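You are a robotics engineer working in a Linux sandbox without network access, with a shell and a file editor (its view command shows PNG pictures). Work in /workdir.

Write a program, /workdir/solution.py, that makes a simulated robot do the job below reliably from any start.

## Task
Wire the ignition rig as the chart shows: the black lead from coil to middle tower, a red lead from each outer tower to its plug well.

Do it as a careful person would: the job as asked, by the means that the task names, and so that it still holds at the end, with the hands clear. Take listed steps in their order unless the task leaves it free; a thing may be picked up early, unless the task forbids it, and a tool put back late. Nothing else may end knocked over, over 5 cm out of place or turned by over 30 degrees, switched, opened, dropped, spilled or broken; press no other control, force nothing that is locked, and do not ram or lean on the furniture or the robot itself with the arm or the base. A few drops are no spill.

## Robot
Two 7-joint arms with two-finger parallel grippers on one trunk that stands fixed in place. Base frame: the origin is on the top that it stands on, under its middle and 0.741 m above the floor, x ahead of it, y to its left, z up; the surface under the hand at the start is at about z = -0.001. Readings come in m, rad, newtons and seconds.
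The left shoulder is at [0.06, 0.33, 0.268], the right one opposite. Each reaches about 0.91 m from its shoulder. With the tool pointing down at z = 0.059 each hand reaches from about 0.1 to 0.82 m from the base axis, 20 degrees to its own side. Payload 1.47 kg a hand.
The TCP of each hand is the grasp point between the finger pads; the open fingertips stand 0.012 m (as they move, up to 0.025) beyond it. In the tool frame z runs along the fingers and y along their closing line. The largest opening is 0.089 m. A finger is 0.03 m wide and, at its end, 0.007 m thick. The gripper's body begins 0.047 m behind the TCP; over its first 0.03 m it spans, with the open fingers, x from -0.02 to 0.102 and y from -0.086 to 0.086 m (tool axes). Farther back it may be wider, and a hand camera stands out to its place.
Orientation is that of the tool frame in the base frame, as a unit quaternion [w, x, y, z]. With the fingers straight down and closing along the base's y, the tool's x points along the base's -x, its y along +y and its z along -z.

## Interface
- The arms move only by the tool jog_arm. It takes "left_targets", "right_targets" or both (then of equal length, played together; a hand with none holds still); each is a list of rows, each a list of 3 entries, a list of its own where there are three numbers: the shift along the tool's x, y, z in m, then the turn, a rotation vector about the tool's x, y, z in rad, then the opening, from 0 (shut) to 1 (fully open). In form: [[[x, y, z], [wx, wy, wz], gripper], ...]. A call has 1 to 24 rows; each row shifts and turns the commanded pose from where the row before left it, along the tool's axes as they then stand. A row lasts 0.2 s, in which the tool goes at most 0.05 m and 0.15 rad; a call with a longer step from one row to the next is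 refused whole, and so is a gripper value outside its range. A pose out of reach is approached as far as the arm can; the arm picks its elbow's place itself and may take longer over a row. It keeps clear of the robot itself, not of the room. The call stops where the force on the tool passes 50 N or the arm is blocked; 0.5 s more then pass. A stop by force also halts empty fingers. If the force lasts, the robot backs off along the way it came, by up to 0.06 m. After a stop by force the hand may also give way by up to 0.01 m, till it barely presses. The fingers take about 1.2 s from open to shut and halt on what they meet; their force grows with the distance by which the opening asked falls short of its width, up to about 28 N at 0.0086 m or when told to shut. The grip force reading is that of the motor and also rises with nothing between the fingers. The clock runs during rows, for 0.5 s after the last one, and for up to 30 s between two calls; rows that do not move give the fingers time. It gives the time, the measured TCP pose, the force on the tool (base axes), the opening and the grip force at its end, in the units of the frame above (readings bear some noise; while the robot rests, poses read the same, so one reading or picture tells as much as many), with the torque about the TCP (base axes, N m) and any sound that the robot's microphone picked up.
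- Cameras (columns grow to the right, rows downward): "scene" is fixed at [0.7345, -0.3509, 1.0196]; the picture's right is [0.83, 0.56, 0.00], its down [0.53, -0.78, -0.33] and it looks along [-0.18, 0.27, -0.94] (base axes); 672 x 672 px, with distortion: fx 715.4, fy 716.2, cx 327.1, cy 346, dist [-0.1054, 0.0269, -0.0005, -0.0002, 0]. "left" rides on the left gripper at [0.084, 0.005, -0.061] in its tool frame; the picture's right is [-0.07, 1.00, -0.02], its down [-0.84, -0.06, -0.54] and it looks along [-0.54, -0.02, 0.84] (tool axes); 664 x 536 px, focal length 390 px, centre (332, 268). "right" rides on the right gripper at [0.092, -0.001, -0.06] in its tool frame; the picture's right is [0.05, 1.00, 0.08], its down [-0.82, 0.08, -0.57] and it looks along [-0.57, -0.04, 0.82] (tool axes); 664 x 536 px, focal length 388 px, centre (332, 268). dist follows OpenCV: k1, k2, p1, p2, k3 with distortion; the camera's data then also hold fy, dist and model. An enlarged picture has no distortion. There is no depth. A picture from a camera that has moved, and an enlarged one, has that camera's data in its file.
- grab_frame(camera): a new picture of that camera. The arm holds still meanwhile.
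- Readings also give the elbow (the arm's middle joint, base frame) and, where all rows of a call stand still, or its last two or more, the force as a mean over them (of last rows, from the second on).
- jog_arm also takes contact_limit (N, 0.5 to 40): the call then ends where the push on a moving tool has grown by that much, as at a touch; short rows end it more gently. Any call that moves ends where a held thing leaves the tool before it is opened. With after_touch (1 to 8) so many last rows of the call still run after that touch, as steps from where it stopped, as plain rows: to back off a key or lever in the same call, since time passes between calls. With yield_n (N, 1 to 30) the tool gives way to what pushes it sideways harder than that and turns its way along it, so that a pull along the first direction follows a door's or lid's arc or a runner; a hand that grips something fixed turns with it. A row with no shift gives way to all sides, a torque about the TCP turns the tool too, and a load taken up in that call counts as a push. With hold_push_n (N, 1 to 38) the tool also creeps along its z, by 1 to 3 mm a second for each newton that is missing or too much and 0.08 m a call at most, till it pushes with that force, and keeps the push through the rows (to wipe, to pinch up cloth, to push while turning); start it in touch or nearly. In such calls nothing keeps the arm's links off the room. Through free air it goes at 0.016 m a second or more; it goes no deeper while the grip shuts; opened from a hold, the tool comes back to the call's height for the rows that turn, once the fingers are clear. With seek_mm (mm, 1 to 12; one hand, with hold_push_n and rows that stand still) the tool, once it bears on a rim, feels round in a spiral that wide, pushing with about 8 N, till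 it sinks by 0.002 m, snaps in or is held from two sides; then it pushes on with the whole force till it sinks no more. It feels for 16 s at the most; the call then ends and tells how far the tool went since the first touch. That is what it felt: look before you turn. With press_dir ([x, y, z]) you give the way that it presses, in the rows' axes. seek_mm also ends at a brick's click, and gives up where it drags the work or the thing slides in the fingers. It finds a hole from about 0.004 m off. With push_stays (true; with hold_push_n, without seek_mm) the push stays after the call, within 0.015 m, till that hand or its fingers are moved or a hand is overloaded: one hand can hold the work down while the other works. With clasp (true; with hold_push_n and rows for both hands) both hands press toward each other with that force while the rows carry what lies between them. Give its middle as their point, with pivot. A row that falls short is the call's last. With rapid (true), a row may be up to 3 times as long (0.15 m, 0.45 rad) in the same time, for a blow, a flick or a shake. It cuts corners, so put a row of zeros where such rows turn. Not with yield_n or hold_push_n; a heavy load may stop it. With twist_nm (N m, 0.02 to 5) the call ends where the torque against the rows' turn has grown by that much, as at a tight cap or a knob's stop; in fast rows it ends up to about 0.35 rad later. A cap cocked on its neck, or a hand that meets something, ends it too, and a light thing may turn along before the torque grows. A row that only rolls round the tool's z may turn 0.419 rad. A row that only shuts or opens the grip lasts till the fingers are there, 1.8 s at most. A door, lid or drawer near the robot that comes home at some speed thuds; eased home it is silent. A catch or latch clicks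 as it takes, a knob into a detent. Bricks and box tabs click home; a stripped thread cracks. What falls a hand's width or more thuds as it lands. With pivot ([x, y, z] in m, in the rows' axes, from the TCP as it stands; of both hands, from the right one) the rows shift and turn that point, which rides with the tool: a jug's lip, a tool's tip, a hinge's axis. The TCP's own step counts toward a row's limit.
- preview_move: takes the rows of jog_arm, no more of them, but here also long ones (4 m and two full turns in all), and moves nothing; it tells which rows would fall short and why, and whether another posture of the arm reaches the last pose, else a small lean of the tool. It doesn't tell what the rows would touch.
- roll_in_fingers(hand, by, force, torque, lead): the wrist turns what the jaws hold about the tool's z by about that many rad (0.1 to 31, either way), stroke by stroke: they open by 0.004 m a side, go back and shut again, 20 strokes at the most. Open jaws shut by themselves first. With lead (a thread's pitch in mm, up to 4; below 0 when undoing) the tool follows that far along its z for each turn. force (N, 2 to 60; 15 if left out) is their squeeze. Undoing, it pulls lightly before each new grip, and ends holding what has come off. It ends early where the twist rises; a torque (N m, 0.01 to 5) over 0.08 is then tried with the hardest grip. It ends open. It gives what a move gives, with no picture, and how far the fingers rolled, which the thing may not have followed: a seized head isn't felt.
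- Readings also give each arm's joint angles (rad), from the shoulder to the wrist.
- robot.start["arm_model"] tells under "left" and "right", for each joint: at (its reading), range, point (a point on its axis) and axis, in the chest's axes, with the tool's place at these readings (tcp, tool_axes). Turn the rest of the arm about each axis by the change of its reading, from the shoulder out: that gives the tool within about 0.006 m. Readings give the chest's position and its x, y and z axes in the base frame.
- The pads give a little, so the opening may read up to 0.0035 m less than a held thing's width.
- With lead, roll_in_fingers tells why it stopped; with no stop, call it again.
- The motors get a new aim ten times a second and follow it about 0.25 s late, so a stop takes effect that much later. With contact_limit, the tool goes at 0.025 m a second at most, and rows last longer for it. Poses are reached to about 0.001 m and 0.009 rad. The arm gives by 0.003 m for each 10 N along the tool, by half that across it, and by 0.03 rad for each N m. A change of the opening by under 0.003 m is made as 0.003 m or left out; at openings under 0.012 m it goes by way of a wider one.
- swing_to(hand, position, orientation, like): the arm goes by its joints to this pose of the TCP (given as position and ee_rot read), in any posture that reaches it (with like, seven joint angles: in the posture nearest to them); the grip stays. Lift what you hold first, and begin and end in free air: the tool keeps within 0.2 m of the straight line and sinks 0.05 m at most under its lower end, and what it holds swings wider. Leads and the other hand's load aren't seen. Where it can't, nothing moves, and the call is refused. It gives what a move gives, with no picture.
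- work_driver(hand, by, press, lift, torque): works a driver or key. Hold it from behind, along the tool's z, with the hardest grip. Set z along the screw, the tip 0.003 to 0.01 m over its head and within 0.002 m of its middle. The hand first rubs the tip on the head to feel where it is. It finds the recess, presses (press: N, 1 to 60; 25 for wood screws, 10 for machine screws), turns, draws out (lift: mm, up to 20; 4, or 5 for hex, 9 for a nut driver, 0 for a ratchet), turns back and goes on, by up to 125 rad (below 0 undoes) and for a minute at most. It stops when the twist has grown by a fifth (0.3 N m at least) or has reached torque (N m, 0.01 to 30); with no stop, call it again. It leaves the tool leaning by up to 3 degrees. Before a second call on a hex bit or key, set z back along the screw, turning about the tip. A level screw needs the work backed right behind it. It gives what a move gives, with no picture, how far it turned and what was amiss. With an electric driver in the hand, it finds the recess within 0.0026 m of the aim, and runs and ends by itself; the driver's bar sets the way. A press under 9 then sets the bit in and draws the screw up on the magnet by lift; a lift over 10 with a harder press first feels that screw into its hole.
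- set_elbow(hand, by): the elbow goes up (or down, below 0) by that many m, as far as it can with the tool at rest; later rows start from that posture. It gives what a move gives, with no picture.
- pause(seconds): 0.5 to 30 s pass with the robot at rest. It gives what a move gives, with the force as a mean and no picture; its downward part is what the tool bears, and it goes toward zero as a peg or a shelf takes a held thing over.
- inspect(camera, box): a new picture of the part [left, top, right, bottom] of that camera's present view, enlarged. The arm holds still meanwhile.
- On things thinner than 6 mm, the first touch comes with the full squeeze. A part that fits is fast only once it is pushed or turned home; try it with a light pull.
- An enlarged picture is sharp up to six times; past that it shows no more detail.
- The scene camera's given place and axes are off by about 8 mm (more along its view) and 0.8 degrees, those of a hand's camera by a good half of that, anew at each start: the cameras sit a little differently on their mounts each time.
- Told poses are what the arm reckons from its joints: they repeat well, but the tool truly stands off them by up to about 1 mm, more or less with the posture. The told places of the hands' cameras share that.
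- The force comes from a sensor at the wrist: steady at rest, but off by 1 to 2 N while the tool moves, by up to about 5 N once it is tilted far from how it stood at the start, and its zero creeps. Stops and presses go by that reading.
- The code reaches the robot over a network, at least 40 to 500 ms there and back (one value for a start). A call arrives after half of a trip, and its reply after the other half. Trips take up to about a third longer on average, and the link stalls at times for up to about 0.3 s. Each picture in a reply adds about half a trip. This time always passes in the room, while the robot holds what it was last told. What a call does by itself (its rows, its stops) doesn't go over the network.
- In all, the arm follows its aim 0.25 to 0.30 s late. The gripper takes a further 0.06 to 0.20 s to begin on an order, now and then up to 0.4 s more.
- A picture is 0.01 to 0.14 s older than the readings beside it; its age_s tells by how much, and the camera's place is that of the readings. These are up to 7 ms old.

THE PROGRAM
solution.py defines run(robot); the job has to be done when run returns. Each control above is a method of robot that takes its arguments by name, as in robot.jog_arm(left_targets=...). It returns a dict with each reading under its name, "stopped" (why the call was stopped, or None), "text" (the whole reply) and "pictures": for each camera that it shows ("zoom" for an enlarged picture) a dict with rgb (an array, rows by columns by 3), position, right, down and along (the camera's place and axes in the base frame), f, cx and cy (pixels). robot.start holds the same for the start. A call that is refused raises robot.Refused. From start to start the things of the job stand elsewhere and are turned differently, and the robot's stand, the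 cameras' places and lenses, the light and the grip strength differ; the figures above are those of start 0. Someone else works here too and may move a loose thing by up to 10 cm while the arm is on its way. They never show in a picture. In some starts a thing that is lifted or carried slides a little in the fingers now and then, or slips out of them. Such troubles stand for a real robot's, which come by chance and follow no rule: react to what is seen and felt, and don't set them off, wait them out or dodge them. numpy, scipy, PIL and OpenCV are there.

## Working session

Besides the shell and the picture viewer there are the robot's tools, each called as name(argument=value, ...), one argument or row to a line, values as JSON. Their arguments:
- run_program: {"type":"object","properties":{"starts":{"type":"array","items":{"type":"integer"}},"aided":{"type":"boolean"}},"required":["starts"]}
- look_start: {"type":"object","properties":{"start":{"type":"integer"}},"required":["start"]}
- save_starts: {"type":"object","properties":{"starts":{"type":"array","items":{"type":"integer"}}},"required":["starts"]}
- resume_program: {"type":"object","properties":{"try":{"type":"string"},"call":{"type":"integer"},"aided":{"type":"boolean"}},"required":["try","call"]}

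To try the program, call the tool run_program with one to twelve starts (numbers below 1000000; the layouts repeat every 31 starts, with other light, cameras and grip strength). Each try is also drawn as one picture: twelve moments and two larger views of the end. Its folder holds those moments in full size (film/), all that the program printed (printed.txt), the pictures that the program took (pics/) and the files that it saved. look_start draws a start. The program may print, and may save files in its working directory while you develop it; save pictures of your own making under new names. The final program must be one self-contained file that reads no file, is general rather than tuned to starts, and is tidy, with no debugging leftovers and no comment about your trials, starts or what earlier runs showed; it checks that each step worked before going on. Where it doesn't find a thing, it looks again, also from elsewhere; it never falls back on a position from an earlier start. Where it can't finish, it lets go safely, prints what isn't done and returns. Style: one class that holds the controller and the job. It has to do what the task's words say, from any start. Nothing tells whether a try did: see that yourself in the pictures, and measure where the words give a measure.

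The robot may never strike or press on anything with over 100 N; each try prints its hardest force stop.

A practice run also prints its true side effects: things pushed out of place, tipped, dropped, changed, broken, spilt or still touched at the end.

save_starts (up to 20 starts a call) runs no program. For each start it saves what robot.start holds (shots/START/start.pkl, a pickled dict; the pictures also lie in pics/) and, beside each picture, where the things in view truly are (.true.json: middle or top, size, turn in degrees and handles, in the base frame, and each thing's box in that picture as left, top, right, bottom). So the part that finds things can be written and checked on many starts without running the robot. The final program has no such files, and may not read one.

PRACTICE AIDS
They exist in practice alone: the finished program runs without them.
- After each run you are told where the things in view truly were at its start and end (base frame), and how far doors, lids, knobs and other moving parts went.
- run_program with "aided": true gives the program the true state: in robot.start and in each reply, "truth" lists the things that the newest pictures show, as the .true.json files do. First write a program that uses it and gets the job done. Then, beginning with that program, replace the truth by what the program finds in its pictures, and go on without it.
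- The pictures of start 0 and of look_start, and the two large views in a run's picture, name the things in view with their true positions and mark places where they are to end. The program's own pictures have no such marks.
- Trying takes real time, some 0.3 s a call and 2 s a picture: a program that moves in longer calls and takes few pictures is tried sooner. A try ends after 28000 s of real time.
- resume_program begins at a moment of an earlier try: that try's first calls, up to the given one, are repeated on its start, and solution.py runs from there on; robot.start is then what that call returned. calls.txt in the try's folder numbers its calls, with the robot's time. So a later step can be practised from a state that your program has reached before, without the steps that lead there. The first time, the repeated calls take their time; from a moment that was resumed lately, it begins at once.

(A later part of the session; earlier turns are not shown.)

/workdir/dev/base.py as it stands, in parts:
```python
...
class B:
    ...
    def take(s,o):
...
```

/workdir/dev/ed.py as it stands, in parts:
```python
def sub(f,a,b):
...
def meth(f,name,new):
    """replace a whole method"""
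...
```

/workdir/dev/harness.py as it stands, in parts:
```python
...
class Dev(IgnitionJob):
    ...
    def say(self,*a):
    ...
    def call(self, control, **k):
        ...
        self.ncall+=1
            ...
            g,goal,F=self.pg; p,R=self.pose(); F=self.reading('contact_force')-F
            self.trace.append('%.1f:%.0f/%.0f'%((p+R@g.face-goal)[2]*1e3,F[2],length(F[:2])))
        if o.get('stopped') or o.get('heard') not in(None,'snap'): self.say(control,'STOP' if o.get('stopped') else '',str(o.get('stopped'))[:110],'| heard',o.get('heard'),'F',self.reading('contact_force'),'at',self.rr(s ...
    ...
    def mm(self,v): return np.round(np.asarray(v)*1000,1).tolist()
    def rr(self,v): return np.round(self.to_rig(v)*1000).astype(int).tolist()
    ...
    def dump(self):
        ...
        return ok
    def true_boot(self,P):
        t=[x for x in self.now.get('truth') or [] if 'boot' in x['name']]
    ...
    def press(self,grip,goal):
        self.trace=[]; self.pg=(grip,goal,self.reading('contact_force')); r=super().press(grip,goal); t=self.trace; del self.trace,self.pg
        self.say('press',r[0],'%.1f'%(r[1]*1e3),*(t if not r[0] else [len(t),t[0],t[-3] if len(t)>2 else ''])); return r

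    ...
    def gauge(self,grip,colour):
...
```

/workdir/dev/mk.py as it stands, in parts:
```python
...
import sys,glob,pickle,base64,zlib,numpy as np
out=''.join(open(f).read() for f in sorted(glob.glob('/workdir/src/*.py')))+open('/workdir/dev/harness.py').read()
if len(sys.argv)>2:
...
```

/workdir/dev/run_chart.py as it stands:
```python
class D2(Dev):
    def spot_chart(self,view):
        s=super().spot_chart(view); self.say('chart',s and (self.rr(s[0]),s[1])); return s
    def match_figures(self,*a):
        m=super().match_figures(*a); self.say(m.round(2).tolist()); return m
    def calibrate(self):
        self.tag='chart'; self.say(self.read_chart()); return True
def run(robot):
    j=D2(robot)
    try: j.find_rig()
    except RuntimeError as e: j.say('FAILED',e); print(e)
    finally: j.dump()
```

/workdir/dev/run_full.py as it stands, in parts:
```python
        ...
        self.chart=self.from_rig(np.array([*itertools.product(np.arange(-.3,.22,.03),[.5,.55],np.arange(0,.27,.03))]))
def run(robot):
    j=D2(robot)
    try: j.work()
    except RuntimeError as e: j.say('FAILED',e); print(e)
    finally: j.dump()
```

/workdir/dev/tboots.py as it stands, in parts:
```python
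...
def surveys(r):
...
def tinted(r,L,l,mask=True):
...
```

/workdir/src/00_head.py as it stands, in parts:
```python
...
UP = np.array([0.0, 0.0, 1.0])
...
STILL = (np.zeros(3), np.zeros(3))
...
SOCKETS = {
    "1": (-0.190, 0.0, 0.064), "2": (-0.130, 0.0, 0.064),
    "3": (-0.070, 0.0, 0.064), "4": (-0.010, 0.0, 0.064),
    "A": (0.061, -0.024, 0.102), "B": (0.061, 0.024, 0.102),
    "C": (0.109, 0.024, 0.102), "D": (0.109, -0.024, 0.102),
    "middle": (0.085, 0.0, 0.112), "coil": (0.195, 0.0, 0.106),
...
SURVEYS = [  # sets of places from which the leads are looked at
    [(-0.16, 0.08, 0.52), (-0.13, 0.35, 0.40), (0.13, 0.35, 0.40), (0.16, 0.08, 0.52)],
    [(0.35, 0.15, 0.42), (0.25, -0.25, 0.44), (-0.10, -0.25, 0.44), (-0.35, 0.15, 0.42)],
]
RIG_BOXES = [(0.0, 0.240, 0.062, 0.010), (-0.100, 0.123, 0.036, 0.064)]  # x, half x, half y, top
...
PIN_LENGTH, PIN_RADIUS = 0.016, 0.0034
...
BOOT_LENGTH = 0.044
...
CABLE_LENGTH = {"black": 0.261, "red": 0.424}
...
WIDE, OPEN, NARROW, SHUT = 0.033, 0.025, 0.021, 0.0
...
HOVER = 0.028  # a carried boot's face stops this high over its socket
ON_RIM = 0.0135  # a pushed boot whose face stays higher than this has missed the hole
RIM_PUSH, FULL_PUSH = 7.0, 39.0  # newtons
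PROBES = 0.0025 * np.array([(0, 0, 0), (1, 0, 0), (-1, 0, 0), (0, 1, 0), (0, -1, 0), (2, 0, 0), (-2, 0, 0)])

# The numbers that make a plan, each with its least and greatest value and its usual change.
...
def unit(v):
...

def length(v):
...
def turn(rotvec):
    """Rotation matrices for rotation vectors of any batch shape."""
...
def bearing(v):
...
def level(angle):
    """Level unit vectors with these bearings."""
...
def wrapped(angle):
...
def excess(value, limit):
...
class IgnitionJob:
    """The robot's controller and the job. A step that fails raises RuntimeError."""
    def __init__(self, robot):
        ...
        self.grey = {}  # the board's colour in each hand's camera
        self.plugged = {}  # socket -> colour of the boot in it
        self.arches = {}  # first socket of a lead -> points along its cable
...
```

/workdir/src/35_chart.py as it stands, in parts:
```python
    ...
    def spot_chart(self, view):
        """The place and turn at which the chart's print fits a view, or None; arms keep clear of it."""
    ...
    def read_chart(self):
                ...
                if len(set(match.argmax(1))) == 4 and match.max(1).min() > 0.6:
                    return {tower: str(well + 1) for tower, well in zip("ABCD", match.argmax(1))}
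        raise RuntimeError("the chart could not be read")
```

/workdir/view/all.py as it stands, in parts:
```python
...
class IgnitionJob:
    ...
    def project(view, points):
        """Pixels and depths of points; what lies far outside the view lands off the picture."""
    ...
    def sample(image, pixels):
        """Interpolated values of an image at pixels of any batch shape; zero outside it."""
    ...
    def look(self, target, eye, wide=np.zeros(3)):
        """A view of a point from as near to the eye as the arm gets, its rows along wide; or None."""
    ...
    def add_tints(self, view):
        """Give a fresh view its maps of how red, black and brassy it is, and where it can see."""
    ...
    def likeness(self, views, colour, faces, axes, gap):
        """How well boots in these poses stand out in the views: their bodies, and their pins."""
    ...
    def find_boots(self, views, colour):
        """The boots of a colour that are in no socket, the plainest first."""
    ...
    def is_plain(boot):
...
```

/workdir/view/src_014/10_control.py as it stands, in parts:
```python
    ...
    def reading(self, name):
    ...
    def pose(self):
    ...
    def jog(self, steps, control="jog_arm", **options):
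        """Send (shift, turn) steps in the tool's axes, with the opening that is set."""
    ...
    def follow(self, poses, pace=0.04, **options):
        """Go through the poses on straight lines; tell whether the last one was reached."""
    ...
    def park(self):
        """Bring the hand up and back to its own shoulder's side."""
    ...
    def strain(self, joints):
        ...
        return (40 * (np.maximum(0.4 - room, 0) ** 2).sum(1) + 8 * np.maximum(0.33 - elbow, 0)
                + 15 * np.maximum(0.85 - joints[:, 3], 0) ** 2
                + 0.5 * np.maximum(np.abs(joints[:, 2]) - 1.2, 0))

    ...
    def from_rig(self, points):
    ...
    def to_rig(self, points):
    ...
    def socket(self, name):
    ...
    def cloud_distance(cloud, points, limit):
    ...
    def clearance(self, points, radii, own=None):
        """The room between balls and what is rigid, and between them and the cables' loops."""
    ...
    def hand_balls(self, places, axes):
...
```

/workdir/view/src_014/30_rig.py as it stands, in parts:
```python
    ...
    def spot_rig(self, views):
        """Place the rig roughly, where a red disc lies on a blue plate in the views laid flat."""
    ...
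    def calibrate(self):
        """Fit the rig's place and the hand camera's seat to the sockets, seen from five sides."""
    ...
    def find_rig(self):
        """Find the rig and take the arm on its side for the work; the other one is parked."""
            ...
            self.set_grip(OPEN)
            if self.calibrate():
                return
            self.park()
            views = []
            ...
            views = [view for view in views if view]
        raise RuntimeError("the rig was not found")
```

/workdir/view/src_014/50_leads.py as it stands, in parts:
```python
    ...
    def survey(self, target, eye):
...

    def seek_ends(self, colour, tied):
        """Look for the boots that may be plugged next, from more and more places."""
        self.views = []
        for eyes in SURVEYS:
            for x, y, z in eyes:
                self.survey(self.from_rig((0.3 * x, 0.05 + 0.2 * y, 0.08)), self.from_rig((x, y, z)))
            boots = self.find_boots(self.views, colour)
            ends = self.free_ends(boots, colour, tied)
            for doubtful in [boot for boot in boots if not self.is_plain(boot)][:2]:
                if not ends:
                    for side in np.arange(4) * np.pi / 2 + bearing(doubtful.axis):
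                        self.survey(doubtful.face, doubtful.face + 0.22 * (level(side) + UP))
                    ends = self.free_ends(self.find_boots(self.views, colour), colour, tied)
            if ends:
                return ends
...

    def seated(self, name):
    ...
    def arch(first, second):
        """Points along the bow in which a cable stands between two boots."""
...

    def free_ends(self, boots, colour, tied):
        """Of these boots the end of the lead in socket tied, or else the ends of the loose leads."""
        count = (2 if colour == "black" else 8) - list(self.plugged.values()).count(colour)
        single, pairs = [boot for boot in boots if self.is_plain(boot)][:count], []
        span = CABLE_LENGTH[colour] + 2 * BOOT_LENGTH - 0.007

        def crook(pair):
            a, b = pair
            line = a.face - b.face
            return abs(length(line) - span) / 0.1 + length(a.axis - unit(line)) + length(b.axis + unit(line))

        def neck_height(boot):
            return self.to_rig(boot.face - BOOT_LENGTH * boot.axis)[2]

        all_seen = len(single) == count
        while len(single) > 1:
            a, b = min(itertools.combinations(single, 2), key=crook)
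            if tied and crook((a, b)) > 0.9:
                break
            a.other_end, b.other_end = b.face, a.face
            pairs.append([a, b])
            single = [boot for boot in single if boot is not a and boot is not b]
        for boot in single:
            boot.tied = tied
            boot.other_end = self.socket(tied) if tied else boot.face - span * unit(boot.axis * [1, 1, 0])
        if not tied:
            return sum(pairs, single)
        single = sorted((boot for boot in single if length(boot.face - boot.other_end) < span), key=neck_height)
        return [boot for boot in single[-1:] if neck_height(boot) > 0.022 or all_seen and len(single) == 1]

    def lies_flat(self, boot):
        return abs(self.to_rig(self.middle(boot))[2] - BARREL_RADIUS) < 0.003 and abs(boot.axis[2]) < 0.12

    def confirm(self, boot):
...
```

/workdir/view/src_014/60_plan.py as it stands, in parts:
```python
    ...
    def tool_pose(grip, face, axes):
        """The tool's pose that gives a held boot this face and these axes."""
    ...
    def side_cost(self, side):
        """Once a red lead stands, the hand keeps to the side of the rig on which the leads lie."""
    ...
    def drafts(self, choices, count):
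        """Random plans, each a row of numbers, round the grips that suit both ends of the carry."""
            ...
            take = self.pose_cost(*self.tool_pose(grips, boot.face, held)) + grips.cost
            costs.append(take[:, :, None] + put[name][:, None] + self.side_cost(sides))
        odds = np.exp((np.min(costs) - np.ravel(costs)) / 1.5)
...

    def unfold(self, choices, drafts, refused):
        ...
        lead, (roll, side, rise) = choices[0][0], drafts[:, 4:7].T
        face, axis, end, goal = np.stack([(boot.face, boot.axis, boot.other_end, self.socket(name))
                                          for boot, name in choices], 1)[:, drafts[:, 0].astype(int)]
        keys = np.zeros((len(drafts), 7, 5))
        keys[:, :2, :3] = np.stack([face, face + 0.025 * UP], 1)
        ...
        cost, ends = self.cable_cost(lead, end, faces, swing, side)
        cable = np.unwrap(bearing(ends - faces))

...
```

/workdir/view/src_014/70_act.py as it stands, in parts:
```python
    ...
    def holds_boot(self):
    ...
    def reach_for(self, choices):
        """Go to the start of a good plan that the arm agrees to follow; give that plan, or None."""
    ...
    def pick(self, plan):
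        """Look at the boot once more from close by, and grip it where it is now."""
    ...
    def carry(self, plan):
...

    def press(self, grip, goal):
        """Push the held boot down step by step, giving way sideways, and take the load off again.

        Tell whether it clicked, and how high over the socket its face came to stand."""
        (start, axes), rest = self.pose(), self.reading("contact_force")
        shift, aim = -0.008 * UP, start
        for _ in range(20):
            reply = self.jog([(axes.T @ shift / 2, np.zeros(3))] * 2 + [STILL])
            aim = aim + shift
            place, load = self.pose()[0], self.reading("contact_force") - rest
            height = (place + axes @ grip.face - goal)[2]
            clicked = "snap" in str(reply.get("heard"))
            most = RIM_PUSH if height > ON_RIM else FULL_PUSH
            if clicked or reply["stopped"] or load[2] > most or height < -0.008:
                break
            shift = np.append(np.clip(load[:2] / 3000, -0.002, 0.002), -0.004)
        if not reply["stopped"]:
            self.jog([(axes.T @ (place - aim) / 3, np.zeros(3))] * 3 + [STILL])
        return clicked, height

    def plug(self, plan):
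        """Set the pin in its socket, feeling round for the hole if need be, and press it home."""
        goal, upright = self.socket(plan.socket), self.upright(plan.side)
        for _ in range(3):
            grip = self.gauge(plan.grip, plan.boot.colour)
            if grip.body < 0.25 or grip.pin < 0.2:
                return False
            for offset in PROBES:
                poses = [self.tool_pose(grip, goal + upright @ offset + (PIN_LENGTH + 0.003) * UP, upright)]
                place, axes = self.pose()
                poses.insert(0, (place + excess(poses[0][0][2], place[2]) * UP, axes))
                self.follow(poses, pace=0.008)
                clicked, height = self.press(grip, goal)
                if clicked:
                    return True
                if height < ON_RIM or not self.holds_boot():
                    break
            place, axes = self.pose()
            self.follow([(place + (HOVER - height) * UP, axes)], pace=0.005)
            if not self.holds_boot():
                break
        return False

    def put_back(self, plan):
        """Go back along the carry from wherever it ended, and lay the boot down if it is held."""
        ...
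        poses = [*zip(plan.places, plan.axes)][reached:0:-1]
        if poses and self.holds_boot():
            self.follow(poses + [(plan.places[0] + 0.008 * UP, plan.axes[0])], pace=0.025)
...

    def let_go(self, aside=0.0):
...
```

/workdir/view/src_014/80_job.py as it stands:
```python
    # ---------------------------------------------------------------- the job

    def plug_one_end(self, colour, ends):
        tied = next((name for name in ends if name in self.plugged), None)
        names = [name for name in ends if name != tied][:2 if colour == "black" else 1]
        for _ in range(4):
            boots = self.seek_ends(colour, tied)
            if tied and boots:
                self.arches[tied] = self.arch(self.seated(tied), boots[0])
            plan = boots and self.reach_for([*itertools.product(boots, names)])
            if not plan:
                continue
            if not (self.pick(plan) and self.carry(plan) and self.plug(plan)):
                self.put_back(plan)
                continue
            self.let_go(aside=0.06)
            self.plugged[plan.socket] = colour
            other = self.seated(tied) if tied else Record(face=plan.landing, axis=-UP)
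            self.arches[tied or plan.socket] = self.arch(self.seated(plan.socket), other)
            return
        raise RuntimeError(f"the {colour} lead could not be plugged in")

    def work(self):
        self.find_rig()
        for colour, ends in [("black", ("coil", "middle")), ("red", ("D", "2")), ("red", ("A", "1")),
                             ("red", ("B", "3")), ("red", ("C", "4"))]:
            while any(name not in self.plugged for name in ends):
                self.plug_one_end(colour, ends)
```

```bash
cd /workdir && cat > /tmp/e8.py <<'EOF'
import sys,re; sys.path.insert(0,'/workdir/dev')
from ed import *
sub('00_head.py','''RIM_PUSH, FULL_PUSH = 7.0, 39.0  # newtons
PROBES = 0.0025 * np.array([(0, 0, 0), (1, 0, 0), (-1, 0, 0), (0, 1, 0), (0, -1, 0), (2, 0, 0), (-2, 0, 0)])
''','''RIM_PUSH, FULL_PUSH = 5.5, 41.0  # newtons
STIFFNESS = 3300.0  # of the arm, in newtons a metre
PROBES = [(0, 0)] + [(radius, first + k * np.pi / 3)  # where the hole is felt for: how far off, which way
                     for radius, first in [(0.0018, 0), (0.0031, np.pi / 6), (0.0038, 0)]
                     for k in (0, 3, 1, 4, 2, 5)]
''')
sub('00_head.py','''        self.plugged = {}''','''        self.wiring = []  # for each lead, in the order of the work: colour, socket, socket
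        self.loose = np.zeros((0, 3))  # where boots lay before the present lead was taken up
        self.plugged = {}''')
sub('10_control.py','''                + 15 * np.maximum(0.85 - joints[:, 3], 0) ** 2
                + 0.5 * np.maximum(np.abs(joints[:, 2]) - 1.2, 0))''','''                + 15 * (excess([-1.0, 0.85, -1.0], joints[:, 1::2]) ** 2).sum(1)
                + 0.5 * excess(abs(joints[:, 2]), 1.2))''')
sub('30_rig.py','''            if self.calibrate():
                return
''','''            if (self.wiring or self.read_chart()) and self.calibrate():
                return
''')
sub('30_rig.py','''        raise RuntimeError("the rig was not found")
''','''        raise RuntimeError("the rig was not found" if self.wiring else "the chart could not be read")

    def follow_rig(self):
        """Take the rig's frame along if the survey shows the edges of its plate elsewhere."""
        _, half_x, half_y, top = RIG_BOXES[0]
        outward = np.repeat(level(np.arange(4) * np.pi / 2), 40, axis=0)
        along = np.cross(UP, outward) * np.tile(np.linspace(-0.9, 0.9, 40), 4)[:, None]
        rim = (outward + along) * [half_x, half_y, 0]
        known = np.r_[self.rig_origin, bearing(self.rig_axes[:, 0])]
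        self.spot_rig(self.views)
        best = [known, np.r_[self.rig_origin[:2], known[2], bearing(self.rig_axes[:, 0])]] * 200
        for gap in (0.008, 0.004, 0.002, 0.001, 0.001):
            trials = self.random.normal(best, gap * np.array([0.5, 0.5, 0, 2.5]), (400, 4))
            contrast = np.zeros(len(trials))
            for view, way in itertools.product(self.views, (-1, 1)):
                is_far = ((self.to_rig(view.origin) - rim) * outward).sum(1, keepdims=True) < 0
                points = (rim + top * is_far * UP + way * gap * outward) @ turn(-trials[:, 3:] * UP)
                pixels = self.project(view, points + trials[:, None, :3])[0]
                contrast += way * self.sample(view.smooth, pixels)[..., 0].sum(1)
            best = trials[contrast.argmax()]
        if length((best - known)[:2]) + 0.2 * abs(wrapped(best[3] - known[3])) < 0.0025:
            best = known
        self.rig_origin, self.rig_axes = best[:3], turn(best[3] * UP)
''')
sub('35_chart.py','''                    return {tower: str(well + 1) for tower, well in zip("ABCD", match.argmax(1))}
        raise RuntimeError("the chart could not be read")
''','''                    wells = dict(zip("ABCD", map(str, match.argmax(1) + 1)))
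                    self.wiring = [("black", "coil", "middle")]
                    self.wiring += [("red", tower, wells[tower]) for tower in "DABC"]  # far side first
                    return True
        return False
''')
meth('50_leads.py','survey','''    def survey(self, eyes, target=None):
        """Add views from these places in the rig's frame: of a point there, or of the whole board."""
        for x, y, z in eyes:
            aim = (0.3 * x, 0.05 + 0.2 * y, 0.08) if target is None else target
            view = self.look(self.from_rig(aim), self.from_rig((x, y, z)), self.rig_axes[:, 0])
            if view:
                self.views.append(self.add_tints(view))

    def look_round(self, boot):
        target = self.to_rig(boot.face)
        sides = bearing(boot.axis @ self.rig_axes) + np.arange(4) * np.pi / 2
        self.survey(target + 0.22 * (level(sides) + UP), target)

    def shows(self, boot):
        return any(self.likeness([view], boot.colour, boot.face[None], boot.axis[None], 0.002)[0, 0] > 0.22
                   for view in self.views)

    def take_stock(self):
        """Look the board over afresh: the rig may have moved, and a boot may have come out."""
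        self.views = []
        self.survey(SURVEYS[0])
        if len(self.views) < 3:
            self.survey(SURVEYS[1])
        if len(self.views) < 3:
            raise RuntimeError("the hand's camera could not be brought over the board")
        self.follow_rig()
        for name in list(self.plugged):
            if not self.shows(self.seated(name)):
                self.look_round(self.seated(name))
            if not self.shows(self.seated(name)):
                del self.plugged[name]
                self.arches.pop(name, None)
''')
meth('50_leads.py','seek_ends','''    def seek_ends(self, colour, tied):
        """Look for the boots that may be plugged next, from more and more places."""
        for eyes in ([], SURVEYS[1]):
            self.survey(eyes)
            boots = self.find_boots(self.views, colour)
            ends = self.free_ends(boots, colour, tied)
            for doubtful in [boot for boot in boots if not self.is_plain(boot)][:2]:
                if not ends:
                    self.look_round(doubtful)
                    ends = self.free_ends(self.find_boots(self.views, colour), colour, tied)
            if ends:
                return ends
        return []
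''')
meth('50_leads.py','free_ends','''    def free_ends(self, boots, colour, tied):
        """Of these boots the end of the lead in socket tied, or else the ends of the loose leads."""
        count = (2 if colour == "black" else 8) - list(self.plugged.values()).count(colour)
        boots = single = [boot for boot in boots if self.is_plain(boot)][:count]
        span = CABLE_LENGTH[colour] + 2 * BOOT_LENGTH - 0.007

        def crook(pair):
            a, b = pair
            line = a.face - b.face
            return abs(length(line) - span) / 0.1 + length(a.axis - unit(line)) + length(b.axis + unit(line))

        def neck_height(boot):
            return self.to_rig(boot.face - BOOT_LENGTH * boot.axis)[2]

        for boot in boots:  # a lead that lies astray is taken first, so that the rest can be told apart
            in_socket = min(length(boot.face - self.socket(name)) for name in SOCKETS) < PIN_LENGTH
            boot.tied, boot.urgency = tied, 0 if tied else 4 + 12 * in_socket
            boot.other_end = self.socket(tied) if tied else boot.face - span * unit(boot.axis * [1, 1, 0])
        while len(single) > 1:
            a, b = min(itertools.combinations(single, 2), key=crook)
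            if crook((a, b)) < 0.9:
                a.urgency = b.urgency = 0
            elif tied:
                break
            a.other_end, b.other_end = b.face, a.face
            single = [boot for boot in single if boot is not a and boot is not b]
        if not tied:
            self.loose = np.reshape([boot.face for boot in boots], (-1, 3))
            return boots
        single = sorted((boot for boot in single if length(boot.face - boot.other_end) < span),
                        key=lambda boot: 3 * neck_height(boot) + self.cloud_distance(self.loose, boot.face[None], 0.1))
        return [boot for boot in single[-1:] if neck_height(boot) > 0.022 or len(boots) == count]
''')
sub('60_plan.py','''            costs.append(take[:, :, None] + put[name][:, None] + self.side_cost(sides))''','''            costs.append(take[:, :, None] + put[name][:, None] + self.side_cost(sides) - boot.urgency)''')
sub('60_plan.py','''        face, axis, end, goal = np.stack([(boot.face, boot.axis, boot.other_end, self.socket(name))
                                          for boot, name in choices], 1)[:, drafts[:, 0].astype(int)]
''','''        which = drafts[:, 0].astype(int)
        face, axis, end, goal = np.stack([(boot.face, boot.axis, boot.other_end, self.socket(name))
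                                          for boot, name in choices], 1)[:, which]
''')
sub('60_plan.py','''        cable = np.unwrap''','''        cost -= np.array([boot.urgency for boot, _ in choices])[which]
        cable = np.unwrap''')
meth('70_act.py','press','''    def press(self, grip, goal):
        """Push the held boot down step by step, giving way sideways, and take the load off again.

        Tell whether it clicked, and how high over the socket its face came to stand."""
        (start, axes), rest = self.pose(), self.reading("contact_force")
        shift, aim = (ON_RIM - 0.0015 - (start + axes @ grip.face - goal)[2]) * UP, start
        for _ in range(24):
            reply = self.jog([(axes.T @ shift / 2, np.zeros(3))] * 2 + [STILL])
            aim = aim + shift
            place, load = self.pose()[0], self.reading("contact_force") - rest
            height = (place + axes @ grip.face - goal)[2]
            clicked = "snap" in str(reply.get("heard"))
            spare = (RIM_PUSH if height > ON_RIM else FULL_PUSH) - load[2]
            if clicked or reply["stopped"] or spare < 0 or height < -0.006:
                break
            shift = np.clip(np.r_[load[:2], -spare - 3] / STIFFNESS, [-0.002, -0.002, -0.004], 0.002)
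        if not reply["stopped"]:
            self.jog([(axes.T @ (place - aim) / 3, np.zeros(3))] * 3 + [STILL])
        return clicked, height
''')
meth('70_act.py','plug','''    def plug(self, plan):
        """Set the pin in its socket, feeling round for the hole if need be, and press it home."""
        goal, upright = self.socket(plan.socket), self.upright(plan.side)
        misses = jams = 0
        while misses < len(PROBES) and jams < 3 and self.holds_boot():
            grip = self.gauge(plan.grip, plan.boot.colour)
            radius, way = PROBES[misses]
            place, axes = self.tool_pose(grip, goal + radius * level(plan.side + way), upright)
            room = self.clearance(*self.hand_balls(place, axes))[0].min()
            if grip.body < 0.35 or grip.pin < 0.2 or room < -0.004:
                break
            self.follow([(place + rise * UP, axes) for rise in (HOVER - 0.003, PIN_LENGTH + 0.003)], 0.008)
            clicked, height = self.press(grip, goal)
            if clicked:
                return True
            place, axes = self.pose()
            self.follow([(place + (HOVER - height) * UP, axes)], pace=0.005)
            misses += height > ON_RIM
            jams += not ON_RIM < height < PIN_LENGTH + 0.003
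        return False
''')
sub('70_act.py','''        if poses and self.holds_boot():''','''        if poses and self.opening[self.hand] == SHUT and self.reading("grip_width") > 0.003:''')
open('/workdir/src/80_job.py','w').write('''    # ---------------------------------------------------------------- the job

    def plug_one_end(self, colour, *ends):
        """Make one attempt at the next end of a lead, a red one's tower first; tell whether it clicked."""
        tied = next((name for name in ends if name in self.plugged), None)
        names = [name for name in ends if name != tied][:2 if colour == "black" else 1]
        boots = self.seek_ends(colour, tied)
        if tied and boots:
            self.arches[tied] = self.arch(self.seated(tied), boots[0])
        plan = boots and self.reach_for([*itertools.product(boots, names)])
        if not plan:
            return False
        if not (self.pick(plan) and self.carry(plan) and self.plug(plan)):
            self.put_back(plan)
            return False
        self.let_go(aside=0.06)
        self.plugged[plan.socket] = colour
        other = self.seated(tied) if tied else Record(face=plan.landing, axis=-UP)
        self.arches[tied or plan.socket] = self.arch(self.seated(plan.socket), other)
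        return True

    def open_leads(self):
        return [lead for lead in self.wiring if not set(lead[1:]) <= set(self.plugged)]

    def wire(self):
        self.find_rig()
        failures = 0
        for _ in range(40):
            self.take_stock()
            if not self.open_leads():
                return
            failures = 0 if self.plug_one_end(*self.open_leads()[0]) else failures + 1
            if failures == 7:
                break
        raise RuntimeError("too many attempts failed")

    def work(self):
        """Do the job, or as much of it as can be done, and end with the hands clear."""
        try:
            self.wire()
            print("Wired:", ", ".join(f"{first} to {second}" for _, first, second in self.wiring))
        except (RuntimeError, self.robot.Refused) as trouble:
            left = [f"the {colour} lead from {first} to {second}" for colour, first, second in self.open_leads()]
            print(f"Not done: {', '.join(left) or 'the wiring'} ({trouble}).")
            if self.opening[self.hand] == SHUT:
                self.let_go()
        self.park()


def run(robot):
    IgnitionJob(robot).work()
''')
# harness
sub('dev/harness.py',"self.trace.append('%.1f:%.0f/%.0f'%((p+R@g.face-goal)[2]*1e3,F[2],length(F[:2])))","W=R@g.axes; self.trace.append('%.1f,%.1f,%.1f:%.0f,%.0f,%.0f'%(*((p+R@g.face-goal)*[1e3,1e3,0]@W)[:2],(p+R@g.face-goal)[2]*1e3,*(F*[1,1,0]@W)[:2],F[2]))")
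sub('dev/harness.py',"        self.trace=[]; self.pg=","        p,R=self.pose(); at=np.round((p+R@grip.face-goal)@R@grip.axes*1e3,1).tolist(); self.trace=[]; self.pg=")
sub('dev/harness.py',"self.say('press',r[0],","self.say('press',r[0],at,")
sub('dev/harness.py',"    def true_boot(self,P):","""    def spot_chart(self,view):
        s=super().spot_chart(view); self.say('chart',s and (self.rr(s[0]),round(float(s[1]),2))); return s
    def match_figures(self,*a):
        m=super().match_figures(*a); self.say(m.argmax(1)+1,m.max(1).round(2)); return m
    def read_chart(self):
        self.tag='chart'; return super().read_chart()
    def follow_rig(self):
        o=self.rig_origin; super().follow_rig()
        if length(o-self.rig_origin)>1e-6: self.say('RIG MOVED',self.mm(self.rig_origin-o))
    def look_round(self,boot):
        self.say('LOOK ROUND',boot.colour,self.rr(boot.face)); return super().look_round(boot)
    def take_stock(self):
        n=set(self.plugged); super().take_stock()
        if n!=set(self.plugged): self.say('CAME OUT',n-set(self.plugged))
    def true_boot(self,P):""")
open('/workdir/dev/run_full.py','w').write('''def run(robot):
    j=Dev(robot)
    try: j.work()
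    finally: j.dump()
''')
EOF
python /tmp/e8.py && python dev/mk.py run_full.py && cd dev && cat > tfollow.py <<'EOF'
from tboots import *
for r in sys.argv[1:]:
    L,SS=surveys(r); E=[]
    for k,ls in enumerate(SS[1::2]):
        js,vs=zip(*[tinted(r,L,l) for l in ls[:4]]); j=js[-1]; j.views=list(vs)
        o,a=j.rig_origin.copy(),j.rig_axes; s=[0,.003,.06][k%3]
        j.rig_origin=o+[s,-s,0]; j.rig_axes=turn(3*s*UP)@a; j.follow_rig(); E.append([*(j.rig_origin-o)*1e3,200*bearing(j.rig_axes[:,0]@a)])
    print(r,np.round(E,1).tolist())
j.loose=np.zeros((0,3)); B=j.find_boots(j.views,'red'); print(j.plugged,len(B),[(b.urgency) for b in j.free_ends(B,'red',None)],len(j.free_ends(B,'red','C')))
EOF
OMP_NUM_THREADS=1 python tfollow.py 014_start{0,1,2,3,9,12}
```

```text
014_start0 [[0.0, 0.0, 0.0, -0.0], [-0.1, -0.3, 0.0, 0.1], [0.1, -0.1, 0.0, -0.0], [0.0, 0.0, 0.0, -0.0], [0.3, -0.3, 0.0, 0.0], [0.4, -0.5, 0.0, 0.1]]
014_start1 [[0.0, 0.0, 0.0, -0.0], [0.2, 1.1, 0.0, 0.3], [-0.1, 1.2, 0.0, 0.7], [0.0, 0.0, 0.0, -0.0], [0.3, 1.0, 0.0, 0.5]]
014_start2 [[0.0, 0.0, 0.0, -0.0], [-0.2, 0.0, 0.0, 0.1], [-0.2, -0.4, 0.0, -0.2], [0.0, 0.0, 0.0, -0.0], [-0.1, 0.1, 0.0, 0.0]]
014_start3 [[0.0, 0.0, 0.0, -0.0], [0.5, 0.2, 0.0, -0.0], [0.5, 0.3, 0.0, 0.0], [0.0, 0.0, 0.0, -0.0], [1.1, 0.5, 0.0, 0.1]]
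014_start9 [[0.0, 0.0, 0.0, -0.0], [-0.3, 0.5, 0.0, -0.4], [-0.3, 0.4, 0.0, -0.4], [0.0, 0.0, 0.0, -0.0], [0.2, 0.7, 0.0, -0.2], [0.3, 0.7, 0.0, -0.2]]
014_start12 [[0.0, 0.0, 0.0, -0.0], [0.8, 0.3, 0.0, -0.0], [1.1, 0.3, 0.0, 0.2], [0.0, 0.0, 0.0, -0.0], [1.3, 0.1, 0.0, -0.1]]
{'middle': 'black', 'coil': 'black', 'D': 'red', '2': 'red', 'A': 'red', '1': 'red', 'B': 'red', '3': 'red', 'C': 'red'} 8 [np.int64(4)] 1
```

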